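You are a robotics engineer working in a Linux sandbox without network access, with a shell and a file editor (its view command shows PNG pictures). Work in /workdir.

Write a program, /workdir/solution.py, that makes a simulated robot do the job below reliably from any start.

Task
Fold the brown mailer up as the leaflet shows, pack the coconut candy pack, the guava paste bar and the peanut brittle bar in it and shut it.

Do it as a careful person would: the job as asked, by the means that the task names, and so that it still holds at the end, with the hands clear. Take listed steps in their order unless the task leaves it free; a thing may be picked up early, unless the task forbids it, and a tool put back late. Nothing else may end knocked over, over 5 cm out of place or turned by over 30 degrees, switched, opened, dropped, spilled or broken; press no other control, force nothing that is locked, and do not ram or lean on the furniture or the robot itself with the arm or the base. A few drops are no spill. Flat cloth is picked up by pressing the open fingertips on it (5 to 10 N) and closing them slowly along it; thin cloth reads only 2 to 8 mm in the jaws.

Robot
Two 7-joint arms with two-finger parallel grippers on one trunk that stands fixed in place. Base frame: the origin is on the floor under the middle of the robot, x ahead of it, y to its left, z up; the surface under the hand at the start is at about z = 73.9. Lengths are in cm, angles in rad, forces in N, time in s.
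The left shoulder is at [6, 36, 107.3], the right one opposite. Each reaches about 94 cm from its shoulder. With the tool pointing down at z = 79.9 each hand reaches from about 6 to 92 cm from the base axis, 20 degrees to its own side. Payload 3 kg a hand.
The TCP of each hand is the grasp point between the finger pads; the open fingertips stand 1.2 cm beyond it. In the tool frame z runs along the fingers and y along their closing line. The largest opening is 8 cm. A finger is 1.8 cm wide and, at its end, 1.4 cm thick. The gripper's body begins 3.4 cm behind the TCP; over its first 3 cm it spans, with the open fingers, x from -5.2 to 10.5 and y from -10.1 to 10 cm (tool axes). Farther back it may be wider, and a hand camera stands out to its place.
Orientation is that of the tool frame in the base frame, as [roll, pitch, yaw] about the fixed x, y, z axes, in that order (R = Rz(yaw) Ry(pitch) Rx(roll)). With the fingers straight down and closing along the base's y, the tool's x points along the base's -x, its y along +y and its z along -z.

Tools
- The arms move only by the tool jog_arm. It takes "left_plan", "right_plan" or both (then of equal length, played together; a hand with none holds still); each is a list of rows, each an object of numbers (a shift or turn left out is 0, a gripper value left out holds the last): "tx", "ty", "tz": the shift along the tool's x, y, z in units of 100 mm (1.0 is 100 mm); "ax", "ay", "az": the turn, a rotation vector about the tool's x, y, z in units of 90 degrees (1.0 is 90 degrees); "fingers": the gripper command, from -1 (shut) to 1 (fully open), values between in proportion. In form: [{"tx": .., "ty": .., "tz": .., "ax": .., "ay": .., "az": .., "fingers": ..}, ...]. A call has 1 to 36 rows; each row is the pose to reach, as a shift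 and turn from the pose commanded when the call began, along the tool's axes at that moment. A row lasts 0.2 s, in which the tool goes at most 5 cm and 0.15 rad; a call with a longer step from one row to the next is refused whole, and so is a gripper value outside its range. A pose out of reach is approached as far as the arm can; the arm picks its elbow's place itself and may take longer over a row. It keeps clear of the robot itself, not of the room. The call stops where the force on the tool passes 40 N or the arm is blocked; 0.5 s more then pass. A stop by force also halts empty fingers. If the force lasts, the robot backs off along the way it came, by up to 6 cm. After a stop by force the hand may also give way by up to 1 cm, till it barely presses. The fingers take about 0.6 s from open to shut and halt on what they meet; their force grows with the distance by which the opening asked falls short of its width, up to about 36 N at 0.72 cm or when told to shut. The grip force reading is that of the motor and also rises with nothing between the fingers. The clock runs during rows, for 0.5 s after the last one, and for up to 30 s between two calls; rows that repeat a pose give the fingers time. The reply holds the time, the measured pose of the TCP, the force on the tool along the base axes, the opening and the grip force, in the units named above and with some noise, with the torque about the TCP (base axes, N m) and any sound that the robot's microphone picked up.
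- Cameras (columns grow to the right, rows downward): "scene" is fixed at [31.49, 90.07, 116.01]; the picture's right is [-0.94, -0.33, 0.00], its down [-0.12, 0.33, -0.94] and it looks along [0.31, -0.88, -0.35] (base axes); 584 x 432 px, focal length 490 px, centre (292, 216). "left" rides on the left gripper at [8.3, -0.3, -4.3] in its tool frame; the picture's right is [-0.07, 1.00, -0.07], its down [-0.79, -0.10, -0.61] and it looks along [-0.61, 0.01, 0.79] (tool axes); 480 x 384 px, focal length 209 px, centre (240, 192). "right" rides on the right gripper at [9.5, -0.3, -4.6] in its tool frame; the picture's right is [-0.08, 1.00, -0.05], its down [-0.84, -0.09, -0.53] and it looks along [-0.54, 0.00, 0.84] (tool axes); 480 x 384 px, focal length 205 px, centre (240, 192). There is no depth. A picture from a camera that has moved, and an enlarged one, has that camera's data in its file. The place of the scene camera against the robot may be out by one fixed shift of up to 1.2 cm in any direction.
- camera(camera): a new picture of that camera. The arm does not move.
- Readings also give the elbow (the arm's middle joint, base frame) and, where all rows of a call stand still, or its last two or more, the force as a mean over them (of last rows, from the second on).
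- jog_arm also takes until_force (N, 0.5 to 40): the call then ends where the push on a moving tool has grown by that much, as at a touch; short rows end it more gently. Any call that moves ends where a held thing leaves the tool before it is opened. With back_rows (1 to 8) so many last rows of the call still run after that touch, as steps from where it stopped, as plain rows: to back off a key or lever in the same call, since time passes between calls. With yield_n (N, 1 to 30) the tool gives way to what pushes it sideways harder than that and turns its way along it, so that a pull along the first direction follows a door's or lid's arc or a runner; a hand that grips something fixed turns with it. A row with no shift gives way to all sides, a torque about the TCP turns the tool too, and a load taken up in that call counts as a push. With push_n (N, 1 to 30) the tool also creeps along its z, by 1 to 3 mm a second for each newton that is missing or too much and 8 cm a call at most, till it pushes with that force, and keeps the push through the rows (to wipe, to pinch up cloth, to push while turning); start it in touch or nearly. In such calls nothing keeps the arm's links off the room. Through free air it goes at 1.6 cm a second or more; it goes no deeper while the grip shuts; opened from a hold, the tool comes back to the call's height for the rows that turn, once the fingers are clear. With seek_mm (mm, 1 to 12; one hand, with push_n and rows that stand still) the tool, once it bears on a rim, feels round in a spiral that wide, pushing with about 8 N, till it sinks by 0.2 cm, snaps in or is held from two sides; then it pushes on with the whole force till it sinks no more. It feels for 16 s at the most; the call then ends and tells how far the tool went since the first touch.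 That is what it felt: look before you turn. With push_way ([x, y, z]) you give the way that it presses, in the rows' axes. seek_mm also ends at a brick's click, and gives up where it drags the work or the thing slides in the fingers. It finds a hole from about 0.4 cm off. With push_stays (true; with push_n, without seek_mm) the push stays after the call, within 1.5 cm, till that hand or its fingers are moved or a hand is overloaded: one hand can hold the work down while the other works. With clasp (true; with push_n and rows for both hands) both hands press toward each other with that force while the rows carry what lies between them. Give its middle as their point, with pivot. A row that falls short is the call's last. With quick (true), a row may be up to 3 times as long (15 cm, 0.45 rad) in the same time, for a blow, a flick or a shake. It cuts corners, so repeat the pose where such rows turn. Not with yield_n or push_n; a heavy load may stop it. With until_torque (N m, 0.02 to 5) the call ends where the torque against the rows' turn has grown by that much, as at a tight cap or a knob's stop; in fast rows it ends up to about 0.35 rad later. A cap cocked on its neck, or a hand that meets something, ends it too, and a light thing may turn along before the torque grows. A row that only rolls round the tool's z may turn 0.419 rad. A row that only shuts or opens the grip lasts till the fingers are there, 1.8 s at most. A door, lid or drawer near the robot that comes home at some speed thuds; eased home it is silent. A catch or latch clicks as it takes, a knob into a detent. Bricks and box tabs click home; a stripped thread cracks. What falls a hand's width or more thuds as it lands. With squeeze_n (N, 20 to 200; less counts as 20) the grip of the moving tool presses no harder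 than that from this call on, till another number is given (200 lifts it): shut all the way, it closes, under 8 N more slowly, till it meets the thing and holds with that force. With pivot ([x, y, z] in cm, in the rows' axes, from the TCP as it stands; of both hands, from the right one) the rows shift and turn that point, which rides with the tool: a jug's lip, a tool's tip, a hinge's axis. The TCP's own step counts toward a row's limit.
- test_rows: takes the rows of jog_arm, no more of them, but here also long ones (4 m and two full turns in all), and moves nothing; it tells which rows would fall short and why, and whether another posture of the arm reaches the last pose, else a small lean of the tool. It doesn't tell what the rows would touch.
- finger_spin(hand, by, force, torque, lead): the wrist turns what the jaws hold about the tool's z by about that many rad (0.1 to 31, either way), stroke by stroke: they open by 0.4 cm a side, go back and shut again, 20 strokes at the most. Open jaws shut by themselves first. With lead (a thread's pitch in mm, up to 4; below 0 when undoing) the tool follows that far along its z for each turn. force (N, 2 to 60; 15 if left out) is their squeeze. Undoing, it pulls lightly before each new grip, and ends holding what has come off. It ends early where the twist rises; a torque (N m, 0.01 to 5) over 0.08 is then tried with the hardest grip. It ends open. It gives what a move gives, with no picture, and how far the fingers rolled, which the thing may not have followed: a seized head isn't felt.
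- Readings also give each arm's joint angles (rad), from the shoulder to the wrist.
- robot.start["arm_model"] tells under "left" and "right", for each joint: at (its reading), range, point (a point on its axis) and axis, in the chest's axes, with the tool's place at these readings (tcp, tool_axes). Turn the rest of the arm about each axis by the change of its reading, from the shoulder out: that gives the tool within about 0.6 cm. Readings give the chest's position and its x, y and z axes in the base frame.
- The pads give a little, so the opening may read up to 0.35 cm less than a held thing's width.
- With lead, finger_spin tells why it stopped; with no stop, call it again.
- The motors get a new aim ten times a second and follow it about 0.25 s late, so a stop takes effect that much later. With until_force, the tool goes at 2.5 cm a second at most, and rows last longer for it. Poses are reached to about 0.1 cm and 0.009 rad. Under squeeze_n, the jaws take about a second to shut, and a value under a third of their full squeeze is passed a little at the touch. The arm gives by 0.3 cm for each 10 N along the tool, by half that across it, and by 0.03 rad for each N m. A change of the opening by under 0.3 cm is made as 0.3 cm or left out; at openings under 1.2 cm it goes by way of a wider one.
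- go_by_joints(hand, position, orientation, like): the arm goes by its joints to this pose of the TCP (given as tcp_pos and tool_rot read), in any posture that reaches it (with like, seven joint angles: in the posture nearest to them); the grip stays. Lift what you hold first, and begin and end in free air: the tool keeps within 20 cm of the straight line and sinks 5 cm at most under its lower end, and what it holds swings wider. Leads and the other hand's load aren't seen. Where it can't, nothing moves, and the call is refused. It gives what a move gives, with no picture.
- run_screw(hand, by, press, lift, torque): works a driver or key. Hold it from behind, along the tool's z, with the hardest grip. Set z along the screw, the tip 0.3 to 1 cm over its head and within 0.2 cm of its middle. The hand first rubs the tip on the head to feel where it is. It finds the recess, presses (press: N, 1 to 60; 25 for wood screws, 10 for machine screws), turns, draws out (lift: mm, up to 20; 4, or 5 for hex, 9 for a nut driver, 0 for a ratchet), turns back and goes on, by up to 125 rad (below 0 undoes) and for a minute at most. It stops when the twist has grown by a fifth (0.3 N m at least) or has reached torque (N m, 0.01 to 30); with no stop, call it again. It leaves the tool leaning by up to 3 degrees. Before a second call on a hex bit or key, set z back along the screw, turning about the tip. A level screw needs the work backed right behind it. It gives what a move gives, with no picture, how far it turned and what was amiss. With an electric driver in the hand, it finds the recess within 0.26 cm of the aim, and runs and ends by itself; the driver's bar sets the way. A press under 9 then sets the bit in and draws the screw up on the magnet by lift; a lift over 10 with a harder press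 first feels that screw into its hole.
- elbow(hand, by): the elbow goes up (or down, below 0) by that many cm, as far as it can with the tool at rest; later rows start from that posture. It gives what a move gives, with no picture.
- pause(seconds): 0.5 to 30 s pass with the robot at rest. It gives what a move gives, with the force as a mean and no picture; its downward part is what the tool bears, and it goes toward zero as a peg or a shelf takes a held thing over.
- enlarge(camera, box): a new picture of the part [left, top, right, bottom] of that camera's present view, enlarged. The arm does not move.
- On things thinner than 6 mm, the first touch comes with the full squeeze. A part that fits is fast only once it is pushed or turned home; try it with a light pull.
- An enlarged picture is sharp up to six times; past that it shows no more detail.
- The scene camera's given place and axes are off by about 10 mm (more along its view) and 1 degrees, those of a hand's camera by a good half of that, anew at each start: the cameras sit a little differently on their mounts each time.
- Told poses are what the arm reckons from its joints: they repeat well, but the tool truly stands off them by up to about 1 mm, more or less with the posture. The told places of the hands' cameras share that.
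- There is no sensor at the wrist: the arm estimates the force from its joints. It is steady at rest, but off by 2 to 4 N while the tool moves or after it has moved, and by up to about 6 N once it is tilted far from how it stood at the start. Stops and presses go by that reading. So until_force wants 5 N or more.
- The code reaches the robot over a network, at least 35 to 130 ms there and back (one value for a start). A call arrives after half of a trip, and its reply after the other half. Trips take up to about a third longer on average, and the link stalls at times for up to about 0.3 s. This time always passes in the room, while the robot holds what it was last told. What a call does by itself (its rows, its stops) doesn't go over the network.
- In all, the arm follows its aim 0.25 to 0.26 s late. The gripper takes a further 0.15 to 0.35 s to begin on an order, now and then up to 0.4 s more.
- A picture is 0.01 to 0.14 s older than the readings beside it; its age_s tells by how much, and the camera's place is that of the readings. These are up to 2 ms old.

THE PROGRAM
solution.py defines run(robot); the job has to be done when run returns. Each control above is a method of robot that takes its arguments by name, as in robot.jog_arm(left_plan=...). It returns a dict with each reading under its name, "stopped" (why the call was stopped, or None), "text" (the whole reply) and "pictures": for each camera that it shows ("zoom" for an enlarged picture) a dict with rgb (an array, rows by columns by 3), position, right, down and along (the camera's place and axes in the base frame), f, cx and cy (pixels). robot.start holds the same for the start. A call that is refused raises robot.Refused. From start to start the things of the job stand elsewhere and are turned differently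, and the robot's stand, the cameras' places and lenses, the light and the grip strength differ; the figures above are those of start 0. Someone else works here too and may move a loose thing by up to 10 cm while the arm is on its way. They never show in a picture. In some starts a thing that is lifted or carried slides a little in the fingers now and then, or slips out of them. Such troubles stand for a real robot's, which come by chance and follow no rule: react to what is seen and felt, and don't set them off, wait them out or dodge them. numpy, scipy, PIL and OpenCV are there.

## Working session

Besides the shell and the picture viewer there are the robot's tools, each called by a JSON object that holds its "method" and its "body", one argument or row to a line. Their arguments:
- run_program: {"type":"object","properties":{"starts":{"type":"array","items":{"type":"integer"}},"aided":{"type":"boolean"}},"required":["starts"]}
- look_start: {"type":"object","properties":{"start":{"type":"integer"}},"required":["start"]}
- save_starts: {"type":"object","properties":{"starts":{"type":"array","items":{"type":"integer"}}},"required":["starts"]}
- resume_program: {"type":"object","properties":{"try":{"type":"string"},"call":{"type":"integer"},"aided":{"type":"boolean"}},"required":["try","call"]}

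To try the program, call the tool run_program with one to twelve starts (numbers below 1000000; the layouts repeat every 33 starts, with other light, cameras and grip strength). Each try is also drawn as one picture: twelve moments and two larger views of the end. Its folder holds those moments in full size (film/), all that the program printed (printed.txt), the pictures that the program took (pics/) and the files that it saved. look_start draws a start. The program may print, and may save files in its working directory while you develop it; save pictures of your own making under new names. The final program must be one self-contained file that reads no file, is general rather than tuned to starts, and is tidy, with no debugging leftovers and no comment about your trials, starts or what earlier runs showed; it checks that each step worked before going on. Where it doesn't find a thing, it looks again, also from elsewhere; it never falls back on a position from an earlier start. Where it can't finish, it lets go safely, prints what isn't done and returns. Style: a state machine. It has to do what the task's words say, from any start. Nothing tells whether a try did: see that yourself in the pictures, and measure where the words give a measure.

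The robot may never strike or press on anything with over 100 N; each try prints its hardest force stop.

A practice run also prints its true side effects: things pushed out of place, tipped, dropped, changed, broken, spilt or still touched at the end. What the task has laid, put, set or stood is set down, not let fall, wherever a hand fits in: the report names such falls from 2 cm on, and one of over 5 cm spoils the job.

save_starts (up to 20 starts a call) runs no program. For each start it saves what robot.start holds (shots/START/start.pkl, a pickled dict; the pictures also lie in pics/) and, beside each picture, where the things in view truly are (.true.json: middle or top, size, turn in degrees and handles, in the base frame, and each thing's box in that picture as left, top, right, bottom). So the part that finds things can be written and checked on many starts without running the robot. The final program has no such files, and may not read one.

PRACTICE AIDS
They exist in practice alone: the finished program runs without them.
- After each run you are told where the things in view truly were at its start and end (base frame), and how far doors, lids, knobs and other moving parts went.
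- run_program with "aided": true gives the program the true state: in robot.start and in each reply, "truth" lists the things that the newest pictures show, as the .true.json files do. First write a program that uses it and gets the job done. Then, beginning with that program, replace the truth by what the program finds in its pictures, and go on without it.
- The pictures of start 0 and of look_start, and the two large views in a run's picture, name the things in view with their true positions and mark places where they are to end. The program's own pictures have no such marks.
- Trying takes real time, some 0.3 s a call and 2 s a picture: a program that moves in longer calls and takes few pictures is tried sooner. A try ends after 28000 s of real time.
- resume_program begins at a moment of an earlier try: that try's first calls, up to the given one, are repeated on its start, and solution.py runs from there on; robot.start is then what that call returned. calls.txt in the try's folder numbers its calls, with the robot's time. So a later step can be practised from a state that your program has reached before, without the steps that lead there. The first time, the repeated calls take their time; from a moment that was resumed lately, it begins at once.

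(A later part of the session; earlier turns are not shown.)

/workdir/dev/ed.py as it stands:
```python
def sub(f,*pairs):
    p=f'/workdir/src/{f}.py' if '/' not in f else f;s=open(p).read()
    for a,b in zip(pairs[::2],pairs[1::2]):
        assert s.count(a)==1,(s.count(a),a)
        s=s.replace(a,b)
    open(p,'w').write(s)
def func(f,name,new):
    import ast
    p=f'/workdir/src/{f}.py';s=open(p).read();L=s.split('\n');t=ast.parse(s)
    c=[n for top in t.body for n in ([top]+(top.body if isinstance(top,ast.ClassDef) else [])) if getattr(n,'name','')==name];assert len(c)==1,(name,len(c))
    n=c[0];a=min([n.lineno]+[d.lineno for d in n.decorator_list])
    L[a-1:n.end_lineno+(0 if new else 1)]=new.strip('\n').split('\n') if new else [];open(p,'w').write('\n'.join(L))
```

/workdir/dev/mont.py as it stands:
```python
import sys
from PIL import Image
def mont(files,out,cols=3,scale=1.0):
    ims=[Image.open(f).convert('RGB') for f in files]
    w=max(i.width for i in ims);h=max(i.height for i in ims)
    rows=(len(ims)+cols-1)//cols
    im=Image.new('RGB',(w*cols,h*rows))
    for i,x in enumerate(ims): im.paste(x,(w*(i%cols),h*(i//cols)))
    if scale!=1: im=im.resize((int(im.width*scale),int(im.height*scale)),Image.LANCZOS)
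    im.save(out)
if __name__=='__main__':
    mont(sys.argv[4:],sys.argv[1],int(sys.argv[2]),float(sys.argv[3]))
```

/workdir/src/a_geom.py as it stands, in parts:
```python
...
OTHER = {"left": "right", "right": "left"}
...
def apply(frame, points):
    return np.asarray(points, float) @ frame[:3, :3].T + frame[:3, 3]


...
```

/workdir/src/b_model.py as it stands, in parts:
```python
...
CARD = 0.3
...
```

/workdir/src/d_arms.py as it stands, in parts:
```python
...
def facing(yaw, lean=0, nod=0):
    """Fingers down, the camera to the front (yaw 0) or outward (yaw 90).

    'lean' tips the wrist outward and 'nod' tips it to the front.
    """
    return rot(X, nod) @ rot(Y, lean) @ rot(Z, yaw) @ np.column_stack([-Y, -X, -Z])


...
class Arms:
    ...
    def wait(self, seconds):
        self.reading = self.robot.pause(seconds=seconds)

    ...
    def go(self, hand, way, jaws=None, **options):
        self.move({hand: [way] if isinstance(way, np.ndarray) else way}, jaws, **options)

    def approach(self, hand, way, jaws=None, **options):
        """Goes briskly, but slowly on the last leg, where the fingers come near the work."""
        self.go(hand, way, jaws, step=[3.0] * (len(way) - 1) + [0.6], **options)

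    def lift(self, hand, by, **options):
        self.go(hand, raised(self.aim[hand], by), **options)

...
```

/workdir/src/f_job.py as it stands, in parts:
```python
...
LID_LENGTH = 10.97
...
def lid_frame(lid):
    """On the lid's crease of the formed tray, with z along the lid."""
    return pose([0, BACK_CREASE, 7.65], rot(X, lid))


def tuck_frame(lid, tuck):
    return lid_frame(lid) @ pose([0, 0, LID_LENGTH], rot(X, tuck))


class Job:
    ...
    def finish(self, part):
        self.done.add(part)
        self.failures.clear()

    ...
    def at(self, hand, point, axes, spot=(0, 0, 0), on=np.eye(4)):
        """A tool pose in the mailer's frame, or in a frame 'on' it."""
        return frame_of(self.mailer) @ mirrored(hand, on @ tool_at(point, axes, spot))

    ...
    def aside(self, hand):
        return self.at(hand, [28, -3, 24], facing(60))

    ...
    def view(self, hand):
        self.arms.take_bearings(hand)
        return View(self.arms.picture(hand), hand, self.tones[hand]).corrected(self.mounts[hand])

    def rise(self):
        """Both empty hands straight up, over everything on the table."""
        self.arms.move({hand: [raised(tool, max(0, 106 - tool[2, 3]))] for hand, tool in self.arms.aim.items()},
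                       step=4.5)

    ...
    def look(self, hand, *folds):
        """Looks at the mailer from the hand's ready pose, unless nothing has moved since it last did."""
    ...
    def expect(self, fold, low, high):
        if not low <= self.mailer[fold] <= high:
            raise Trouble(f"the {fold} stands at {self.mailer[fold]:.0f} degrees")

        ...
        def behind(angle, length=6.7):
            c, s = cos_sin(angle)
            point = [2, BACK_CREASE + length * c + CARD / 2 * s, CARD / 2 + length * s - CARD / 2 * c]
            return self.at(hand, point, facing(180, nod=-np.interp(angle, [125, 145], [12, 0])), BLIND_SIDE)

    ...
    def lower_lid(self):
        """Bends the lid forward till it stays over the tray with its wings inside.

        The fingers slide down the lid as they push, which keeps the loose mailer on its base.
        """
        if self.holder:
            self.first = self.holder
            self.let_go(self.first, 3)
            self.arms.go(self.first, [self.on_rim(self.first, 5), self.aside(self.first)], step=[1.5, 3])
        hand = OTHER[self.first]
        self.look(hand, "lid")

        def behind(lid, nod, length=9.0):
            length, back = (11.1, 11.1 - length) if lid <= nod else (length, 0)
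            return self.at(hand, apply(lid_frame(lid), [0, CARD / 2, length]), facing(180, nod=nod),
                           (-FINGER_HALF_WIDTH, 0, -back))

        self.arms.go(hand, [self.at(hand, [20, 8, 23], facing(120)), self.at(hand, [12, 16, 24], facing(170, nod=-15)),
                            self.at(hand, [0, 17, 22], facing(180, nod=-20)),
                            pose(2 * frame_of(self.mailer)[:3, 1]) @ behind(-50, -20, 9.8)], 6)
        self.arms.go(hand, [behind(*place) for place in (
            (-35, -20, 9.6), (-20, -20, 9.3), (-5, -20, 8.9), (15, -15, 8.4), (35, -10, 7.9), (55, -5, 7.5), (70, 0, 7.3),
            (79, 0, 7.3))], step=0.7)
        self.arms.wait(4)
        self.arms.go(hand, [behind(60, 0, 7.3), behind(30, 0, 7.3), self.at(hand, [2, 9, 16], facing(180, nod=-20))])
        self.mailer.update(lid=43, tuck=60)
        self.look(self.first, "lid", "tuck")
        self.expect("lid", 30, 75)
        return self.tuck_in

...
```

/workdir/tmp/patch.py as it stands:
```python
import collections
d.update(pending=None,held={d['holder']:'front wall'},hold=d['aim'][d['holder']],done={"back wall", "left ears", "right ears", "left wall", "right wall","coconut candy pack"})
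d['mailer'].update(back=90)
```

```bash
cd /workdir && cat dev/build.py dev/hooks.py dev/last.sh dev/det.sh dev/ed.py tmp/x1.py; cat dev/sh.py; ls runs | tail -20; ls dev tmp
```

```text
# usage: build.py [final] [stop=STATE] [resume=RUN:CALL]
import sys,glob,re,zlib,base64
a=dict((x.split('=')+[1])[:2] for x in sys.argv[1:])
src=''.join(open(f).read() for f in sorted(glob.glob('/workdir/src/?_*.py')))
if 'final' not in a:
    job=src[src.index('class Job'):]
    names=[n for n in re.findall(r'    def (\w+)\(self\):',job) if re.search(r'self\.'+n+r'\b(?!\()',job)]
    res=None
    if 'resume' in a:
        r,n=a['resume'].split(':');import pickle;d=pickle.load(open(f'/workdir/runs/{r}/state{n}.pkl','rb'));exec(open('/workdir/tmp/patch.py').read() if 'patch' in a else '');res=(int(n),base64.b85encode(zlib.compress(pickle.dumps(d))))
    src+=open('/workdir/dev/hooks.py').read()+f'\n_STATES={names!r}\n_STOP={a.get("stop")!r}\n_RESUME={res!r}\n'
    if 'extra' in a: src+=open(a['extra']).read()
compile(src,'s','exec');open('/workdir/solution.py','w').write(src)


# ======== DEV HOOKS
import pickle, builtins, sys, traceback, base64, zlib, time
np.set_printoptions(precision=2,suppress=True,linewidth=220)
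_log=open('log.txt','w');_det=open('detail.txt','w')
def LOG(*a): builtins.print(*a,file=_log,flush=True);builtins.print(*a,file=_det,flush=True)
def print(*a): builtins.print(*a);':' not in a[0][:16] and LOG('PRINT',*a)
def _tru(r): return {t['name'].replace('brown mailer ',''):t for t in r.get('truth') or []}
_REF={'front wall':(0,-5.65),'back wall':(0,5.65),'left outer wall':(-9.82,0),'right outer wall':(9.82,0)}
_FLAT={'left inner wall':(-18.02,0),'right inner wall':(18.02,0),'left wall top':(-17.33,0),'right wall top':(17.33,0),'lid':(0,13.15)}
def _fitbox(T):
    m=T['brown mailer'];a=[(0,0)];b=[m['centre'][:2]]
    for n,p in {**_REF,**_FLAT}.items():
        if n in T and (n in _REF or abs(T[n]['pivot'][2]-m['centre'][2])<.25): a.append(p);b.append(T[n]['pivot'][:2])
    a=np.array(a,float);b=np.array(b);A0=a-a.mean(0);B0=b-b.mean(0)
    t=np.degrees(np.arctan2((A0[:,0]*B0[:,1]-A0[:,1]*B0[:,0]).sum(),(A0*B0).sum())) if len(a)>2 else m['yaw']
    t=m['yaw']+np.clip(wrapped(t-m['yaw']),-.5,.5);c=b.mean(0)-rot(Z,t)[:2,:2]@a.mean(0)
    return dict(x=c[0],y=c[1],z=m['centre'][2]-.15,yaw=t)
def _ab(n): return ''.join(w[0] for w in n.split()).upper() if n!='lid' else 'lid'
def _err(J,T,m=None):
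    m=m or J.mailer
    if 'brown mailer' not in T or not m: return ''
    t=_fitbox(T);D=np.linalg.inv(frame_of(m))@frame_of(t)
    return f"[{D[0,3]:.2f} {D[1,3]:.2f} {D[2,3]:.1f} {wrapped(t['yaw']-m['yaw']):.1f}{' t%d'%T['brown mailer']['tilt'] if T['brown mailer']['tilt'] else ''}]"
def _skeleton(model,r,h):
    m=model[h];q=np.array(r[h+'_joint angles'])-m['at'];T=np.eye(4);P=[]
    for i in range(7):
        P.append(apply(T,m['point'][i]));a=np.array(m['axis'][i]);T=T@hinge(np.array(m['point'][i]),a/np.linalg.norm(a),np.degrees(q[i]))
    tcp=apply(T,m['tcp']);P.append(tcp+(P[-1]-tcp)*1.0)
    z=(tcp-P[6])/np.linalg.norm(tcp-P[6]);P=[P[0],P[2],P[3],P[4],tcp-20.7*z,tcp-7*z]
    return np.array(P)+r['chest position']
def _gap(model,r):
    S=[np.concatenate([np.linspace(a,b,12) for a,b in zip(P,P[1:])]) for P in (_skeleton(model,r,h) for h in HANDS)]
    D=np.linalg.norm(S[0][:,None]-S[1],axis=-1);i,j=np.unravel_index(D.argmin(),D.shape);return D.min(),f'{i/12:.1f}/{j/12:.1f}'
_MODEL={'left': {'at': [0.35151, -0.10856, 0.08831, 2.22128, 0.01065, 1.02887, 0.43389], 'axis': [[0.0, 0.0, -1.0], [0.3442, 0.9389, 0.0], [0.1018, -0.0373, -0.9941], [0.4251, 0.9051, 0.0096], [-0.7774, 0.3597, 0.516], [0.4202, 0.9075, 0.0004], [0.0001, -0.0004, 1.0]], 'point': [[6.0, 36.0, 0.0], [6.0, 36.0, 0.0], [2.78, 37.18, 31.41], [10.2, 33.68, 32.3], [43.88, 18.0, 19.56], [43.88, 18.0, 19.56], [51.86, 14.31, 8.85]], 'tcp': [51.86, 14.31, -1.15]}, 'right': {'at': [0.03072, -0.18117, 0.00419, 2.43299, 0.0007, 0.88977, 0.03403], 'axis': [[0.0, 0.0, 1.0], [-0.0307, 0.9995, 0.0], [-0.18, -0.0055, 0.9836], [-0.0348, 0.9994, -0.0008], [0.7764, 0.0266, -0.6297], [-0.0343, 0.9994, -0.0002], [-0.0002, -0.0002, -1.0]], 'point': [[6.0, -36.0, 0.0], [6.0, -36.0, 0.0], [0.31, -36.17, 31.08], [8.42, -35.89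, 32.57], [43.43, -34.68, 14.8], [43.43, -34.68, 14.8], [52.22, -34.38, 4.1]], 'tcp': [52.22, -34.39, -5.9]}}
class _Spy:
    def __init__(s,robot,n=0): s._r=robot;s.n=n;s.J=None;s.T={};s.seen={};s.seen2={};s.start=robot.start;s.Refused=robot.Refused;s.t=0;s.fm={};s.rd=open('readings.pkl','wb')
    def changes(s,seen,th=1.2):
        ch=[]
        for n,t in sorted(s.T.items()):
            if 'now' in t and abs(t['now']-seen.get(n,0))>th: ch.append(f"{_ab(n)}={t['now']:.0f}");seen[n]=t['now']
        return ' '.join(ch)
    def __getattr__(s,name):
        def call(**k):
            f=sys._getframe(1)
            while isinstance(f.f_locals.get('self'),Arms): f=f.f_back
            s.n+=1
            r=getattr(s._r,name)(**k);s.T=_tru(r);s.t=r.get('t',s.t);J=s.J
            if J is None or 'left_tcp_pos' not in r: return r
            B=frame_of(J.mailer) if J.mailer else np.eye(4);I=np.linalg.inv(B);o=[]
            for h in HANDS:
                T=pose(r[h+'_tcp_pos'],Rotation.from_euler('xyz',r[h+'_tool_rot']).as_matrix());F=B[:3,:3].T@r[h+'_ft_force']
                if np.linalg.norm(F)>max(14,s.fm.get(f.f_code.co_name,0)): s.fm[f.f_code.co_name]=round(np.linalg.norm(F))
                o.append(f"{h[0].upper()}{apply(I@T,TIP*Z).round(1)}F{F.round().astype(int)}w{r[h+'_width']}" if h+'_plan' in k else f"{h[0]}F{F.round().astype(int)}")
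            g=_gap(_MODEL,r);o.append(f"g{g[0]:.0f}@{g[1]} q3:{r['left_joint angles'][2]:.1f},{r['right_joint angles'][2]:.1f}");pickle.dump((s.n,f.f_code.co_name,{k:v for k,v in r.items() if k.startswith(('left_','right_','chest p'))},J.mailer),s.rd);s.rd.flush()
            if g[0]<s.fm.get('gap',(17,))[0]: s.fm['gap']=(round(float(g[0]),1),s.n)
            ex={k:v for k,v in r.items() if k not in('text','truth','pictures','t','stops so far') and v and not k.startswith(('left_','right_','chest','stopped in')) and 'joints allow' not in k}
            builtins.print(s.n,f.f_code.co_name,*o,s.changes(s.seen2),_err(J,s.T),file=_det,flush=True)
            if ex: LOG('   !',s.n,f.f_code.co_name,str(ex)[:200])
            return r
        return call
def run(robot):
    S=_Spy(robot,_RESUME[0] if _RESUME else 0)
    if 'left_tcp_pos' not in S.start: S.start=S.pause(seconds=.5)
    J=S.J=Job(S);shots=open('shots.pkl','wb')
    if _RESUME:
        d=pickle.loads(zlib.decompress(base64.b85decode(_RESUME[1])));J.arms.aim=d.pop('aim');J.arms.held=d.pop('held');first=d.pop('state');tb=d.pop('table');J.__dict__.update(d)
        if tb: J.table=Table.__new__(Table);J.table.__dict__.update({k:v.astype('f') if isinstance(v,np.ndarray) else v for k,v in tb.items()})
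    def wrap_state(name):
        fn=getattr(J,name)
        def state():
            LOG(f"{name} #{S.n} t{S.t:.0f}",S.changes(S.seen),_err(J,S.T),S.fm or '');S.fm={}
            d={k:v for k,v in J.__dict__.items() if k not in('robot','arms','survey_views','table','last_look','pending') and not callable(v)}
            d.update(pending=J.pending and J.pending.__name__,held=J.arms.held,aim=J.arms.aim,state=name,table=J.table and {k:(np.clip(v,-30,30)*4).round().astype('f2')/4 if isinstance(v,np.ndarray) else v for k,v in J.table.__dict__.items()})
            pickle.dump(d,open(f'state{S.n}.pkl','wb'))
            if name==_STOP: return None
            try: return fn()
            except (Trouble,robot.Refused):
                tb=traceback.extract_tb(sys.exc_info()[2]);LOG('   TROUBLE',S.n,'>'.join(t.name for t in tb[1:5]),str(sys.exc_info()[1])[:250],S.changes(S.seen));raise
        state.__name__=name;state.__doc__=fn.__doc__;setattr(J,name,state)
    for name in _STATES: wrap_state(name)
    if J.pending: J.pending=getattr(J,J.pending)
    if _RESUME and first!='survey':
        sv=J.survey
        def once(): J.survey=sv;return getattr(J,first)
        once.__name__='survey';J.survey=once
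    view=J.view
    def view2(hand):
        v=view(hand);pickle.dump(dict(n=S.n,hand=hand,picture=v.picture,tone=v.tone,mount=J.mounts[hand],mailer=dict(J.mailer),sweets=copy.deepcopy(J.sweets),truth=S.T,fn=[f.name for f in traceback.extract_stack()[-6:-1]],tools={h:J.arms.measured(h) for h in HANDS},widths={h:J.arms.opening(h) for h in HANDS}),shots);shots.flush();return v
    J.view=view2
    global fit_outline
    fo=fit_outline
    def fit2(shape,guess,doubt,views,*a,**k):
        f=fo(shape,guess,doubt,views,*a,**k)
        if shape is mailer_shape and (S.n!=S.__dict__.get('lastfit') or f.share<.45):
            S.lastfit=S.n
            h=views[0].hand;g=distance(J.arms.aim[h],J.arms.measured(h))
            LOG(f'   fit#{S.n}{h[0]} {f.matched} {f.share:.2f}',_err(J,S.T,guess),'->',_err(J,S.T,f.state) or np.array([f.state[k]-guess[k] for k in ('x','y','yaw')]),*[f"{k[0]+' '+k.split(' ',1)[1] if ' ' in k else k}={f.state[k]:.0f}" for k in doubt if k in PANELS],'|',S.changes(S.seen),f'off{g[0]:.2f},{g[1]:.3f}' if g[0]>.08 or g[1]>.004 else '')
        return f
    fit_outline=fit2
    t0=time.time()
    try: J.run()
    except Exception: LOG(''.join(traceback.format_exc().splitlines(True)[-7:])[:700])
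    if J.work: LOG('work',*[np.array([p[k] for k in('x','y','yaw')]) for p in (J.work,J.edge)],J.first)
    LOG(f'END #{S.n} t{S.t:.0f} real{time.time()-t0:.0f}',S.changes(S.seen),S.fm or '')
#!/bin/bash
# usage: last.sh [cols] [scale]
d=$(ls -d /workdir/runs/*/ | sort -V | tail -1); echo $d; grep -v "^  File\|^    \|^<run_path>.Trouble\|^$" $d/log.txt | cut -c1-260
ls $d/pics/*_zoom.png >/dev/null 2>&1 && python3 /workdir/dev/mont.py /workdir/tmp/a.png ${1:-3} ${2:-0.8} $d/pics/*_zoom.png
date
#!/bin/bash
# usage: det.sh from to [run]
d=${3:+/workdir/runs/$3}; d=${d:-$(ls -d /workdir/runs/*/ | sort -V | tail -1)}
awk -v a=$1 -v b=$2 '$1+0>=a && $1+0<=b' $d/detail.txt | sed 's/ g[0-9]*@[^ ]* q3:[^ ]*//; s/  */ /g; s/\[ /[/g; s/\. / /g' | cut -c1-150
def sub(f,*pairs):
    p=f'/workdir/src/{f}.py' if '/' not in f else f;s=open(p).read()
    for a,b in zip(pairs[::2],pairs[1::2]):
        assert s.count(a)==1,(s.count(a),a)
        s=s.replace(a,b)
    open(p,'w').write(s)
def func(f,name,new):
    import ast
    p=f'/workdir/src/{f}.py';s=open(p).read();L=s.split('\n');t=ast.parse(s)
    c=[n for top in t.body for n in ([top]+(top.body if isinstance(top,ast.ClassDef) else [])) if getattr(n,'name','')==name];assert len(c)==1,(name,len(c))
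    n=c[0];a=min([n.lineno]+[d.lineno for d in n.decorator_list])
    L[a-1:n.end_lineno+(0 if new else 1)]=new.strip('\n').split('\n') if new else [];open(p,'w').write('\n'.join(L))
_mv=Arms.move
def _move(self,ways,jaws=None,step=3.,**k):
    if len(ways)==1 and np.ndim(step)==0 and step in(.7,.3) and np.ndim(jaws)==0:
        for h,w in ways.items():
            for T in w: _mv(self,{h:[T]},jaws,step,**k)
        return
    return _mv(self,ways,jaws,step,**k)
Arms.move=_move
TRIES=1
# helpers for looking at shots.pkl
import sys,glob,pickle;sys.path.insert(0,'/workdir/dev')
from q import stream,rundir
exec(''.join(open(f).read() for f in sorted(glob.glob('/workdir/src/?_*.py'))))
h=open('/workdir/dev/hooks.py').read();exec(h[h.index('def _tru'):h.index('def _err')])
from PIL import Image
NM={'front wall':'front','back wall':'back','lid':'lid','tuck flap':'tuck'}
for s in HANDS: NM.update({f'{s} front ear':f'{s} front ear',f'{s} back ear':f'{s} back ear',f'{s} lid wing':f'{s} wing',f'{s} outer wall':f'{s} wall',f'{s} wall top':f'{s} top',f'{s} inner wall':f'{s} inner'})
def shots(run=None):
    out=[];ang={}
    for s in stream(rundir(run)+'/shots.pkl'):
        s['view']=View(s['picture'],s['hand'],s['tone']).corrected(s['mount'])
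        ang.update({NM[n]:t['now'] for n,t in s['truth'].items() if n in NM})
        s['true']={**s['mailer'],**ang,**(_fitbox(s['truth']) if 'brown mailer' in s['truth'] else {}),'z':s['mailer']['z']};out.append(s)
    return out
def draw(s,*states,k=1.5):
    im=cv2.resize(s['picture']['rgb'],None,fx=k,fy=k,interpolation=cv2.INTER_CUBIC)
    for st,c in zip(states,[(255,255,0),(255,0,255),(0,255,255)]):
        for fr,slab in mailer_shape(st):
            cv2.polylines(im,[np.round(((s['view'].pixels(apply(fr,at_height(slab.corners,.15)))+.5)*k-.5)*8).astype(np.int32)],True,c,1,cv2.LINE_AA,3)
    cv2.putText(im,f"{s['n']} {s['hand']}",(5,20),0,.7,(255,255,255),2);return im
def sheet(ims,cols=2,f='/workdir/tmp/a.png'):
    ims=ims+[0*ims[0]]*(-len(ims)%cols);Image.fromarray(np.vstack([np.hstack(ims[i:i+cols]) for i in range(0,len(ims),cols)])).save(f)
if __name__=='__main__':
    ns=[int(x) for x in sys.argv[2:]];sheet([draw(s,s['true']) for s in shots(sys.argv[1]) if s['n'] in ns])

ab=_ab;fitbox=_fitbox
073_start0
074_start0
075_start1
075_start19
075_start26
075_start29
075_start6
076_start18
077_start6
078_start6
079_start6
080_start6
081_start6
082_start6
083_start6
084_start6
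085_start6
086_start6
087_start6
088_start6
dev:
blankposes.pkl
build.py
col.py
det.sh
dry.py
e1.py
e10.py
e11.py
e12.py
e13.py
e14.py
e15.py
e16.py
e17.py
e18.py
e19.py
e2.py
e20.py
e21.py
e22.py
e23.py
e24.py
e25.py
e26.py
e27.py
e28.py
e3.py
e30.py
e31.py
e4.py
e5.py
e6.py
e7.py
e8.py
e9.py
ed.py
geo.py
handview.py
hooks.py
kin.py
last.sh
lay.py
layouts.pkl
lib0.py
lib1.py
lib2.py
lib2_last.py
mk.sh
mont.py
q.py
rect.py
sh.py
t1.py
tail.py
topview.py
tru.py
tv1.py
tv2.py
tv3.py

tmp:
a.png
b.png
log.txt
patch.py
sc0.png
sc1.png
sc2.png
src_v1
top.png
x1.py
```

```bash
cd /workdir && bash dev/last.sh && bash dev/det.sh 360 375 && grep -n "" runs/088_start6/detail.txt | tail -12 | cut -c1-220; ls runs/088_start6 runs/088_start6/film; grep -n "def tuck_in" -A45 tmp/src_v1/f_job.py
```

```text
/workdir/runs/088_start6/
lower_lid #346 t0   
   fit#350l 173 0.92 [0.04 -0.00 -0.1 -0.3] -> [0.02 0.01 -0.1 -0.3] lid=-50 | BW=90 FW=90 LLW=97 LOW=90 LWT=87 lid=-50 RBE=90 RIW=91 RLW=93 ROW=90 RWT=89 TF=60 
   fit#363r 121 0.67 [0.00 -0.15 -0.1 -0.1] -> [-0.05 0.28 -0.1 -1.1] lid=44 tuck=59 | BW=91 LIW=92 lid=43 
tuck_in #363 t704  [-0.05 0.28 -0.1 -1.1] 
   fit#366r 123 0.65 [-0.09 -0.24 -0.1 -0.3] -> [-0.05 0.17 -0.1 -0.8] lid=44 tuck=56 |  
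   ! 367 tuck_in {'right hand out of reach, approached as far as the arm can': 'row 6 (row 6: the arm would meet the other arm; short by 0.4 cm and 0.017 rad)'}
   TROUBLE 367 tuck_in>approach>go>_move right hand out of reach, approached as far as the arm can 
give_up #367 t712  [-0.05 0.09 -0.1 -0.7] 
work [ 38  -4 -90] [ 34.95  -3.5  -90.  ] right
END #371 t720 real67  {'gap': (16.2, 370)}
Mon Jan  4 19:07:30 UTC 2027
360 lower_lid lF[-1 0 2] rF[-2 -2 -2] [0.01 -0.15 -0.1 -0.1]
361 lower_lid L[-2 9 16.]F[0 0 -2]w6.0 rF[-2 -2 -1] lid=43 [0.01 -0.15 -0.1 -0.1]
362 look lF[-1 0 -1] R[18 -3 21.]F[0 -2 -1]w8.0 [0.01 -0.15 -0.1 -0.1]
364 tuck_in L[-0 6.3 4.6]F[-1 3 0]w6.99 rF[0 -2 -1] LIW=92 [-0.09 -0.24 -0.1 -0.3]
365 look lF[-1 2 -1] R[18 -2.9 21 ]F[0 -1 -2]w8.0 [-0.09 -0.24 -0.1 -0.3]
367 tuck_in lF[0 0 -1] R[4.5 -3.3 22.1]F[0 -1 0]w8.0 [-0.05 0.09 -0.1 -0.7]
368 let_go L[0.1 6.7 4.6]F[0 0 -1]w8.0 rF[0 -1 0] [-0.05 0.09 -0.1 -0.7]
369 withdraw L[0.1 9.3 20.8]F[1 0 -2]w8.0 rF[-1 0 0] [-0.06 0.10 -0.1 -0.9]
370 let_go lF[1 0 -1] R[4.6 -3.3 22.1]F[-1 0 0]w8.0 [-0.06 0.10 -0.1 -0.9]
371 withdraw lF[-1 -1 -1] R[4.6 -2.8 28 ]F[-1 -3 -2]w8.0 [-0.05 0.09 -0.1 -0.7]
21:365 look lF[-1  2 -1] R[18.  -2.9 21. ]F[ 0 -1 -2]w8.0 g26@4.2/4.9 q3:0.8,2.4  [-0.09 -0.24 -0.1 -0.3]
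22:   fit#366r 123 0.65 [-0.09 -0.24 -0.1 -0.3] -> [-0.05 0.17 -0.1 -0.8] lid=44 tuck=56 |  
23:367 tuck_in lF[ 0  0 -1] R[ 4.5 -3.3 22.1]F[ 0 -1  0]w8.0 g18@3.1/4.9 q3:0.8,2.4  [-0.05 0.09 -0.1 -0.7]
24:   ! 367 tuck_in {'right hand out of reach, approached as far as the arm can': 'row 6 (row 6: the arm would meet the other arm; short by 0.4 cm and 0.017 rad)'}
25:   TROUBLE 367 tuck_in>approach>go>_move right hand out of reach, approached as far as the arm can 
26:give_up #367 t712  [-0.05 0.09 -0.1 -0.7] 
27:368 let_go L[0.1 6.7 4.6]F[ 0  0 -1]w8.0 rF[ 0 -1  0] g18@3.1/4.9 q3:0.8,2.4  [-0.05 0.09 -0.1 -0.7]
28:369 withdraw L[ 0.1  9.3 20.8]F[ 1  0 -2]w8.0 rF[-1  0  0] g16@4.9/4.9 q3:1.0,2.4  [-0.06 0.10 -0.1 -0.9]
29:370 let_go lF[ 1  0 -1] R[ 4.6 -3.3 22.1]F[-1  0  0]w8.0 g16@4.9/4.9 q3:1.0,2.4  [-0.06 0.10 -0.1 -0.9]
30:371 withdraw lF[-1 -1 -1] R[ 4.6 -2.8 28. ]F[-1 -3 -2]w8.0 g18@4.8/4.9 q3:1.0,2.4  [-0.05 0.09 -0.1 -0.7]
31:work [ 38  -4 -90] [ 34.95  -3.5  -90.  ] right
32:END #371 t720 real67  {'gap': (16.2, 370)}
runs/088_start6:
calls.txt
detail.txt
film
film.png
log.txt
pics
printed.txt
readings.pkl
shots.pkl
solution.py
state346.pkl
state363.pkl
state367.pkl

runs/088_start6/film:
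00_500s.png
01_528s.png
02_528s.png
03_556s.png
04_586s.png
05_586s.png
06_617s.png
07_617s.png
08_649s.png
09_685s.png
10_685s.png
11_720s.png
584:    def tuck_in(self):
585-        """Astride the lid's front crease, squeezes the flap under and leads it down behind the front wall."""
586-        holder, hand = self.holder, OTHER[self.holder]
587-        self.look(hand, "lid", "tuck")
588-        span = 4.3
589-
590-        def on_lid(lid):
591-            return apply(lid_frame(lid), [1, CARD / 2, LID_LENGTH - span])
592-
593-        def astride(lid, tuck, above=0):
594-            on_tuck = apply(tuck_frame(lid, tuck), [1, CARD / 2, span])
595-            across = on_lid(lid) - on_tuck
596-            axes = facing(90, nod=np.degrees(np.arctan2(across[2], across[1])))
597-            return self.at(hand, on_tuck + across / 2, axes, (0, 0, above)), np.linalg.norm(across)
598-
599-        self.arms.approach(hand, [self.at(hand, [6, -4, 24], facing(75)), astride(43, 62, 4)[0], astride(43, 62)[0]], 7.9)
600-        for lid, tuck in ((42, 75), (41, 88), (40, 100), (40, 109), (41, 115), (47, 115), (53, 114), (57, 113), (61, 113)):
601-            self.arms.go(hand, *astride(lid, tuck), step=0.3)
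602-        for lid, nod, width in ((63, 22, 5.8), (68, 15, 6.6), (78, 10, 6.6), (86, 8, 6.6), (91, 8, 6.6)):
603-            self.arms.go(hand, self.at(hand, on_lid(lid), facing(90, nod=nod), (0, -width / 2, 0)), width, step=0.3)
604-        self.arms.wait(6)
605-        self.arms.lift(hand, 10)
606-        self.mailer.update(lid=90, tuck=90)
607-        self.arms.go(holder, [raised(self.arms.aim[holder], 4), self.ready(holder)])
608-        self.holder = None
609-        self.look(hand, "lid")
610-        self.rise()
611-        return None
612-
613-    def run(self):
614-        state = self.survey
615-        while state:
616-            state = state()
617-
618-
619-STATIONS = ((22, 60, 108, facing(180, nod=15)), (18, 48, 106, facing(90)), (31, 42, 119, facing(0, nod=-22)))
620-
621-
622-def run(robot):
623-    Job(robot).run()
```

```bash
cd /workdir && grep -n "def lower_lid" -A32 tmp/src_v1/f_job.py | head -50; cat dev/kin.py | head -60; cat dev/q.py
```

```text
559:    def lower_lid(self):
560-        """One hand moves over to press on a side wall; the other bends the lid forward."""
561-        holder, hand = self.holder, OTHER[self.holder]
562-        self.look(hand, "lid", "tuck")
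563-        self.arms.set_jaws(holder, 3)
564-        clamp = facing(90, 42)
565-        self.arms.go(holder, [self.on_rim(holder, 5), self.at(holder, [14, FRONT_CREASE, 11], facing(90, 35)),
566-                              self.at(holder, [14, 0, 10], clamp), self.at(holder, [9.95, 0, 8.6], clamp)])
567-        self.arms.go(holder, self.at(holder, [9.95, 0, 7.35], clamp), 6, step=0.2)
568-
569-        def behind(lid, nod):
570-            length, back = (11.1, 2) if lid <= nod else (9, 0)
571-            return self.at(hand, apply(lid_frame(lid), [0, CARD / 2, length]), facing(0, nod=nod),
572-                           (FINGER_HALF_WIDTH, 0, -back))
573-
574-        self.arms.go(hand, [self.at(hand, [20, 8, 23], facing(20)), self.at(hand, [15, 15, 22], facing(0, nod=-15)),
575-                            self.at(hand, [0, 17, 21], facing(0, nod=-20)),
576-                            pose(2.5 * frame_of(self.mailer)[:3, 1]) @ behind(-50, -20)], 5)
577-        self.arms.go(hand, [behind(*place) for place in ((-35, -20), (-20, -20), (-5, -15), (15, -10), (35, -5),
578-                                                         (55, 0), (70, 0), (79, 0))], step=0.9)
579-        self.arms.wait(4)
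580-        self.arms.go(hand, [behind(60, 0), behind(30, 0), self.at(hand, [2, 0, 23], facing(0))])
581-        self.mailer.update(lid=43, tuck=60)
582-        return self.tuck_in
583-
584-    def tuck_in(self):
585-        """Astride the lid's front crease, squeezes the flap under and leads it down behind the front wall."""
586-        holder, hand = self.holder, OTHER[self.holder]
587-        self.look(hand, "lid", "tuck")
588-        span = 4.3
589-
590-        def on_lid(lid):
591-            return apply(lid_frame(lid), [1, CARD / 2, LID_LENGTH - span])
import numpy as np,pickle
from scipy.spatial.transform import Rotation as Rot
def rv(a,q):
    K=np.array([[0,-a[2],a[1]],[a[2],0,-a[0]],[-a[1],a[0],0]]);return np.eye(3)+np.sin(q)*K+(1-np.cos(q))*K@K
class Kin:
    def __init__(s,start,h):
        m=start['arm_model'][h];C=np.array(start['chest axes']).T;c=np.array(start['chest position'])
        s.q0=np.array(m['at']);s.lim=np.array(m['range']);s.p=np.array(m['point'])@C.T+c;s.a=np.array(m['axis'])@C.T;s.a/=np.linalg.norm(s.a,axis=1)[:,None]
        s.tcp=C@m['tcp']+c;s.R=C@np.array(m['tool_axes']).T
    def fk(s,q):
        R=np.eye(3);t=np.zeros(3);P=[];A=[]
        for i in range(7):
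            P.append(R@s.p[i]+t);A.append(R@s.a[i]);Ri=rv(s.a[i],q[i]-s.q0[i]);t=R@(s.p[i]-Ri@s.p[i])+t;R=R@Ri
        T=np.eye(4);T[:3,:3]=R@s.R;T[:3,3]=R@s.tcp+t
        return T,np.array(P),np.array(A)
    def ik(s,G,q,n=40):
        q=q.copy();mid=s.lim.mean(1);half=(s.lim[:,1]-s.lim[:,0])/2
        for _ in range(n):
            T,P,A=s.fk(q);e=np.r_[(G[:3,3]-T[:3,3])/30,Rot.from_matrix(G[:3,:3]@T[:3,:3].T).as_rotvec()]
            J=np.vstack([np.cross(A,T[:3,3]-P).T/30,A.T]);u=(q-mid)/half
            Ji=J.T@np.linalg.inv(J@J.T+1e-3*np.eye(6));dq=Ji@e-(np.eye(7)-Ji@J)@(u**9)*.3
            q=np.clip(q+dq*min(1,.3/max(abs(dq).max(),1e-9)),s.lim[:,0],s.lim[:,1])
            if abs(dq).max()<2e-3:break
        T=s.fk(q)[0]
        return q,np.linalg.norm(G[:3,3]-T[:3,3])+10*Rot.from_matrix(G[:3,:3]@T[:3,:3].T).magnitude()
    def margin(s,q):
        m=np.minimum(q-s.lim[:,0],s.lim[:,1]-q);return m.min(),int(m.argmin())+1
import pickle,sys,glob,numpy as np
np.set_printoptions(precision=2,suppress=True,linewidth=200)
def stream(f):
    f=open(f,'rb')
    while True:
        try: yield pickle.load(f)
        except EOFError: return
def rundir(r=None):
    return sorted(glob.glob(f'/workdir/runs/{r or ""}*'))[-1]
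if __name__=='__main__':
    a,b=int(sys.argv[1]),int(sys.argv[2])
    for n,fn,r,m in stream(rundir(sys.argv[3] if len(sys.argv)>3 else None)+'/readings.pkl'):
        if a<=n<=b: print(n,fn[:10],*[np.array(r[h+k]).round(d) for h in('left','right') for k,d in(('_joint angles',2),('_elbow',0))])
```

View /workdir/runs/088_start6/film/11_720s.png

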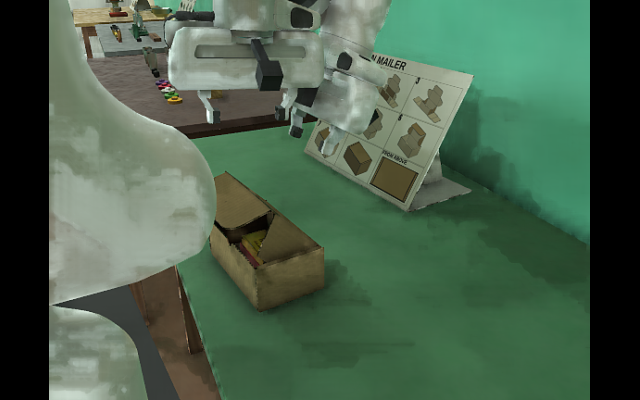

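```bash
cd /workdir && tail -22 runs/087_start6/log.txt | cut -c1-200; bash dev/det.sh 346 420 087_start6 | cut -c1-130; grep -n "def lower_lid" -A22 runs/087_start6/solution.py | cut -c1-150
```

```text
take_front #382 t745  [0.17 0.16 -0.1 0.3] 
   fit#384l 125 0.77 [0.17 0.16 -0.1 0.3] -> [-0.01 -0.04 -0.1 -0.2] back=91 front=87 lid=53 |  
   ! 385 pinch_rim {'stopped': 'stopped in row 13 (left hand): the force on the tool passed its limit at 54 N (the readings are from after the stop); the commanded pose is now the measured one'}
   TROUBLE 385 take_front>pinch_rim>approach>go stopped in row 13 (left hand): the force on the tool passed its limit at 54 N (the readings are from after the stop); the commanded pose is now the meas
recover #385 t750  [1.73 0.55 -0.1 0.2] 
take_front #390 t760 LLW=97 lid=54 [1.81 0.63 -0.1 -0.2] 
   fit#392l 133 0.76 [1.81 0.62 -0.1 -0.2] -> [-0.08 0.02 -0.1 0.2] back=90 front=94 lid=54 |  
   ! 393 pinch_rim {'stopped': 'stopped in row 12 (left hand): the force on the tool passed its limit at 40 N (the readings are from after the stop); the commanded pose is now the measured one'}
   TROUBLE 393 take_front>pinch_rim>approach>go stopped in row 12 (left hand): the force on the tool passed its limit at 40 N (the readings are from after the stop); the commanded pose is now the meas
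recover #393 t765  [1.62 0.55 -0.1 0.6] 
take_front #398 t775 LLW=97 lid=54 [1.78 0.86 -0.1 -0.7] 
   fit#400l 110 0.62 [1.78 0.86 -0.1 -0.7] -> [-0.05 0.03 -0.1 0.1] back=90 front=100 lid=54 |  
   ! 401 pinch_rim {'stopped': 'stopped in row 12 (left hand): the force on the tool passed its limit at 41 N (the readings are from after the stop); the commanded pose is now the measured one'}
   TROUBLE 401 take_front>pinch_rim>approach>go stopped in row 12 (left hand): the force on the tool passed its limit at 41 N (the readings are from after the stop); the commanded pose is now the meas
recover #401 t780  [1.66 0.63 -0.1 0.8] 
take_front #406 t790 LLW=97 lid=54 [1.73 0.73 -0.1 0.2] 
   fit#408l 121 0.69 [1.73 0.73 -0.1 0.2] -> [-0.08 0.03 -0.1 0.1] back=90 front=99 lid=54 |  
   ! 409 pinch_rim {'stopped': 'stopped in row 13 (left hand): the force on the tool passed its limit at 52 N (the readings are from after the stop); the commanded pose is now the measured one'}
   TROUBLE 409 take_front>pinch_rim>approach>go stopped in row 13 (left hand): the force on the tool passed its limit at 52 N (the readings are from after the stop); the commanded pose is now the meas
give_up #409 t794  [1.79 0.53 -0.1 0.5] 
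work [ 38  -4 -90] [ 34.95  -3.5  -90.  ] left
END #413 t802 real940 LLW=97 lid=53 
347 let_go lF[-1 -1 -1] R[6.9 -5.7 5.1]F[-1 -2 -2]w2.99 [0.04 0.02 -0.1 -0.3]
348 clamp_tray lF[0 0 -2] R[9.9 0 8.7]F[-1 -2 -2]w2.99 [0.04 0.02 -0.1 -0.3]
349 clamp_tray lF[0 -1 -2] R[10 0 7.7]F[-1 -3 9]w5.97 [0.04 0.02 -0.1 -0.3]
350 lower_lid L[0.1 16.9 12.5]F[-1 1 0]w4.99 rF[-1 -3 6] [0.05 0.01 -0.1 -0.2]
351 lower_lid L[0 -0.7 13.1]F[0 0 1]w4.99 rF[-1 -2 0] lid=52 [-0.05 -0.07 -0.1 0.0]
352 lower_lid lF[0 0 1] R[10 0 7.5]F[-1 -2 2]w6.0 [-0.07 -0.07 -0.1 0.0]
353 lower_lid L[-0 -1.9 10.8]F[0 -1 -1]w4.99 rF[-1 -3 2] lid=69 [-0.07 -0.08 -0.1 0.1]
354 lower_lid lF[0 -1 0] R[10 0.1 7.5]F[-1 -1 6]w5.97 [-0.10 -0.11 -0.1 0.2]
355 lower_lid L[-0 -2.4 9.5]F[0 0 2]w4.99 rF[-2 -1 0] lid=78 [-0.17 -0.18 -0.1 0.1]
356 lower_lid lF[0 0 2] R[10 -0 7.4]F[0 -2 -1]w6.0 [-0.20 -0.18 -0.1 0.1]
357 lower_lid L[-0 -2.3 9.5]F[-2 -1 2]w4.99 rF[0 -1 0] [-0.20 -0.18 -0.1 0.1]
358 lower_lid lF[-2 -1 2] rF[1 -1 0] [-0.20 -0.18 -0.1 0.1]
359 lower_lid L[-2.1 0 23 ]F[0 0 0]w4.99 rF[-1 -2 2] lid=44 [-0.20 -0.18 -0.1 0.1]
360 look L[-18 -2.9 21 ]F[0 0 -1]w8.0 rF[-1 -3 5] [-0.20 -0.17 -0.1 0.0]
362 tuck_in L[-1.1 -2.5 13.4]F[-1 0 1]w8.0 rF[-1 -3 3] [0.16 0.14 -0.1 0.3]
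363 tuck_in L[-1.1 -2.3 13 ]F[-1 -1 2]w7.02 rF[-1 -2 3] lid=46 TF=70 [0.14 0.14 -0.1 0.1]
364 tuck_in L[-1.1 -1.9 12.8]F[-2 -2 0]w6.44 rF[-1 -1 3] TF=80 [0.12 0.18 -0.1 0.3]
365 tuck_in L[-1.1 -1.4 12.8]F[-2 -3 0]w5.74 rF[-2 -2 2] BW=89 TF=89 [0.04 0.40 -0.1 -0.5]
366 tuck_in L[-1.1 -1.2 12.6]F[0 -3 0]w5.28 rF[-2 -3 1] lid=50 [-0.07 1.00 -0.1 -1.7]
367 tuck_in L[-1 -1 12.3]F[-1 -3 2]w4.9 rF[-2 -2 0] lid=53 TF=86 [-0.10 1.70 -0.1 -1.8]
368 tuck_in L[-1.1 -2.3 9.8]F[-1 -1 1]w4.9 rF[-3 -2 -1] lid=69 TF=79 [-0.15 2.12 -0.1 -1.8]
369 tuck_in L[-1.1 -2.9 9.6]F[-1 -1 0]w5.8 rF[-3 -2 -1] BW=91 TF=66 [-0.15 2.12 -0.1 -1.8]
370 tuck_in L[-1.1 -3.6 9.3]F[-2 1 2]w6.61 rF[-2 -2 -1] lid=72 TF=62 [-0.15 2.12 -0.1 -1.8]
371 tuck_in L[-1.1 -4.1 8.6]F[1 -1 2]w6.61 rF[-3 -2 -1] lid=80 [-0.15 2.12 -0.1 -1.8]
372 tuck_in L[-1.1 -4.2 7.8]F[-1 0 4]w6.61 rF[-3 -2 -1] lid=85 TF=57 [-0.15 2.12 -0.1 -1.8]
373 tuck_in L[-1.1 -4.2 7.6]F[-2 -1 12]w6.61 rF[-3 -2 -1] lid=87 TF=48 [-0.15 2.12 -0.1 -1.8]
374 tuck_in lF[-2 -1 11] rF[-3 -2 -1] TF=44 [-0.15 2.12 -0.1 -1.7]
375 tuck_in L[-1.1 -4.3 17.1]F[-1 -1 -2]w6.58 rF[-3 -1 -1] lid=54 TF=49 [-0.15 2.08 -0.1 -1.6]
376 look L[-18.1 -3 20.9]F[1 -1 0]w8.0 rF[-2 -2 -1] [-0.15 2.08 -0.1 -1.6]
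378 let_go L[-17.5 -5.5 20.9]F[1 -1 -1]w8.0 rF[-2 -2 -1] [0.17 0.16 -0.1 0.3]
379 withdraw L[-17.6 -5.5 27 ]F[0 1 -3]w8.0 rF[-2 -2 -1] [0.17 0.16 -0.1 0.3]
380 let_go lF[0 1 -3] R[10.7 -1.2 7.3]F[-2 -2 -1]w7.48 [0.17 0.16 -0.1 0.3]
381 withdraw lF[0 0 -2] R[14.7 -1.1 21.1]F[-1 -3 -3]w7.48 [0.17 0.16 -0.1 0.3]
382 recover L[-28 -3 24.]F[0 -1 0]w8.0 R[28 -3 24.1]F[0 -2 -2]w7.48 [0.17 0.16 -0.1 0.3]
383 look L[-18 -3 21.]F[-1 -1 -1]w8.0 rF[0 -2 -2] [0.17 0.16 -0.1 0.3]
385 pinch_rim L[-7.3 -5.4 8 ]F[-3 -1 -1]w3.02 rF[0 -2 -2] LLW=99 lid=57 [1.73 0.55 -0.1 0.2]
386 let_go L[-7.4 -5.5 7.8]F[1 -2 1]w4.49 rF[0 -1 -2] LLW=97 lid=54 [1.81 0.63 -0.1 -0.2]
387 withdraw L[-9 -5.5 20.7]F[0 -1 -1]w4.52 rF[0 -1 -2] [1.81 0.63 -0.1 -0.2]
388 let_go lF[0 -1 -1] R[27.7 -3.4 24 ]F[0 -1 -2]w8.0 [1.81 0.63 -0.1 -0.2]
389 withdraw lF[0 -1 -1] R[27.8 -3.4 30 ]F[-1 -1 -2]w8.0 [1.81 0.63 -0.1 -0.2]
390 recover L[-28.1 -2.8 23.9]F[1 0 -2]w4.52 R[28 -3 24.]F[-1 -2 -1]w8.0 [1.81 0.63 -0.1 -0.2]
391 look L[-18 -2.9 20.9]F[-1 -1 0]w8.0 rF[0 -1 -1] [1.81 0.63 -0.1 -0.2]
393 pinch_rim L[-7.4 -5.3 7.9]F[-2 0 1]w3.02 rF[-1 -1 -1] LLW=99 lid=58 [1.62 0.55 -0.1 0.6]
394 let_go L[-7.4 -5.3 7.9]F[-2 -1 1]w4.52 rF[-1 -1 -1] [1.78 0.85 -0.1 -0.7]
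395 withdraw L[-9 -5.5 20.8]F[-1 0 -2]w4.52 rF[-1 -1 0] LLW=97 lid=54 [1.78 0.86 -0.1 -0.7]
396 let_go lF[-1 0 -2] R[26.2 -3.4 24.1]F[-1 -1 0]w8.0 [1.78 0.86 -0.1 -0.7]
397 withdraw lF[-1 0 -2] R[26.2 -3.5 30.1]F[-1 -1 -1]w8.0 [1.78 0.85 -0.1 -0.7]
398 recover L[-28 -2.9 24 ]F[0 0 -1]w4.52 R[28 -3 24.1]F[-1 -2 -1]w8.0 [1.78 0.86 -0.1 -0.7]
399 look L[-18 -3 21.]F[-1 -2 -1]w8.0 rF[0 -2 -1] [1.78 0.86 -0.1 -0.7]
401 pinch_rim L[-7.3 -5.5 7.9]F[0 -1 0]w2.99 rF[0 -1 -2] LLW=99 lid=58 [1.66 0.63 -0.1 0.8]
402 let_go L[-7.3 -5.5 7.9]F[0 -2 2]w4.49 rF[-1 -1 -1] [1.73 0.74 -0.1 0.3]
403 withdraw L[-9 -5.5 20.8]F[-1 -2 -3]w4.49 rF[-1 -1 -1] LLW=97 lid=54 [1.73 0.73 -0.1 0.2]
404 let_go lF[-2 -2 -3] R[26.2 -3.5 24 ]F[-1 -1 -1]w8.0 [1.73 0.73 -0.1 0.2]
405 withdraw lF[-1 -1 -2] R[26.2 -3.6 30 ]F[-2 -1 -2]w8.0 [1.73 0.74 -0.1 0.3]
406 recover L[-28 -2.9 24 ]F[0 0 -1]w4.49 R[28 -3 24.]F[-1 -2 -1]w8.0 [1.73 0.73 -0.1 0.2]
407 look L[-18 -2.9 20.9]F[-1 0 0]w8.0 rF[-1 -1 -1] [1.73 0.73 -0.1 0.2]
409 pinch_rim L[-7.3 -5.5 7.9]F[-1 -3 4]w3.04 rF[-1 -2 -2] LLW=100 lid=56 [1.79 0.53 -0.1 0.5]
410 let_go L[-7.3 -5.5 7.9]F[0 -1 -1]w4.55 rF[-1 -2 -2] LLW=97 lid=54 [1.79 0.60 -0.1 0.4]
411 withdraw L[-9 -5.6 20.8]F[-1 -1 -2]w4.55 rF[-1 -2 -2] [1.79 0.60 -0.1 0.3]
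412 let_go lF[0 0 -2] R[26.2 -3.7 24 ]F[-1 -2 -2]w8.0 [1.79 0.60 -0.1 0.3]
413 withdraw lF[-1 -1 -1] R[26.2 -3.8 30 ]F[-2 -2 -1]w8.0 [1.79 0.60 -0.1 0.4]
1530:    def lower_lid(self):
1531-        """Bends the lid forward till it stays over the tray with its wings inside."""
1532-        hand = OTHER[self.holder]
1533-        self.look(hand, "lid")
1534-        self.clamp_tray()
1535-
1536-        def behind(lid, nod):
1537-            length, back = (11.1, 2) if lid <= nod else (9, 0)
1538-            return self.at(hand, apply(lid_frame(lid), [0, CARD / 2, length]), facing(0, nod=nod),
1539-                           (FINGER_HALF_WIDTH, 0, -back))
1540-
1541-        self.arms.go(hand, [self.at(hand, [20, 8, 23], facing(20)), self.at(hand, [15, 15, 22], facing(0, nod=-15)),
1542-                            self.at(hand, [0, 17, 21], facing(0, nod=-20)),
1543-                            pose(2.5 * frame_of(self.mailer)[:3, 1]) @ behind(-50, -20)], 5)
1544-        self.arms.go(hand, [behind(*place) for place in ((-35, -20), (-20, -20), (-5, -15), (15, -10), (35, -5),
1545-                                                         (55, 0), (70, 0), (79, 0))], step=0.8)
1546-        self.arms.wait(4)
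1547-        self.arms.go(hand, [behind(60, 0), behind(30, 0), self.at(hand, [2, 0, 23], facing(0))])
1548-        self.mailer.update(lid=43, tuck=60)
1549-        self.look(hand, "lid", "tuck")
1550-        self.expect("lid", 30, 75)
1551-        return self.tuck_in
1552-
```

```bash
cd /workdir && cat > dev/e32.py <<'EOF'
import sys;sys.path.insert(0,'dev')
from ed import *
sub('f_job','''            (-35, -20, 9.6), (-20, -20, 9.3), (-5, -20, 8.9), (15, -15, 8.4), (35, -10, 7.9), (55, -5, 7.5), (70, 0, 7.3),
            (79, 0, 7.3))], step=0.7)
        self.arms.wait(4)
        self.arms.go(hand, [behind(60, 0, 7.3), behind(30, 0, 7.3), self.at(hand, [2, 9, 16], facing(180, nod=-20))])
        self.mailer.update(lid=43, tuck=60)
        self.look(self.first, "lid", "tuck")
        self.expect("lid", 30, 75)
''','''            (-35, -20, 9.6), (-20, -20, 9.3), (-5, -20, 8.9), (15, -15, 8.4), (35, -10, 7.9), (48, -7, 7.6))], step=0.7)
        self.arms.wait(4)
        self.arms.go(hand, [behind(30, -10, 7.6), behind(5, -20, 7.6), self.at(hand, [2, 12, 18], facing(180, nod=-20)),
                            self.at(hand, [20, 10, 24], facing(130)), self.aside(hand)])
        self.mailer.update(lid=20, tuck=60)
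        self.look(self.first, "lid")
        self.expect("lid", 5, 60)
''')
func('f_job','tuck_in','''
    def tuck_in(self):
        """Astride the lid's front crease, squeezes the flap under and leads it down behind the front wall.

        The squeeze comes while the lid is still steep, so that it bears on the table and the mailer stays put.
        """
        hand, span = self.first, 4.3
        self.look(hand, "lid")

        def on_lid(lid):
            return apply(lid_frame(lid), [1, CARD / 2, LID_LENGTH - span])

        def astride(lid, tuck, above=0):
            on_tuck = apply(tuck_frame(lid, tuck), [1, CARD / 2, span])
            across = on_lid(lid) - on_tuck
            axes = facing(90, nod=np.degrees(np.arctan2(across[2], across[1])))
            return self.at(hand, on_tuck + across / 2, axes, (0, 0, above)), np.linalg.norm(across)

        rest = self.mailer["lid"]
        self.arms.approach(hand, [self.at(hand, [12, 0, 25], facing(80, nod=-20)), astride(rest, 62, 4)[0],
                                  astride(rest, 62)[0]], 7.9)
        for share, tuck in ((0.3, 74), (0.45, 87), (0.6, 99), (0.8, 109), (1, 116)):
            self.arms.go(hand, *astride(rest + share * (44 - rest), tuck), step=0.3)
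        self.view(OTHER[hand])
        self.arms.go(hand, [astride(*place)[0] for place in ((48, 116), (53, 116), (57, 114), (61, 113))], step=0.3)
        self.view(OTHER[hand])
        for lid, nod, width in ((63, 22, 5.8), (68, 15, 6.6), (78, 10, 6.6), (86, 8, 6.6), (91, 8, 6.6)):
            self.arms.go(hand, self.at(hand, on_lid(lid), facing(90, nod=nod), (0, -width / 2, 0)), width, step=0.3)
        self.arms.wait(6)
        self.arms.lift(hand, 10)
        self.mailer.update(lid=90, tuck=90)
        self.look(hand, "lid")
        self.expect("lid", 82, 100)
        self.finish("lid")
        self.rise()
        return None
''')
EOF
python3 dev/e32.py && python3 dev/build.py resume=087_start6:346 extra=tmp/x1.py
```

```text
(no output)
```

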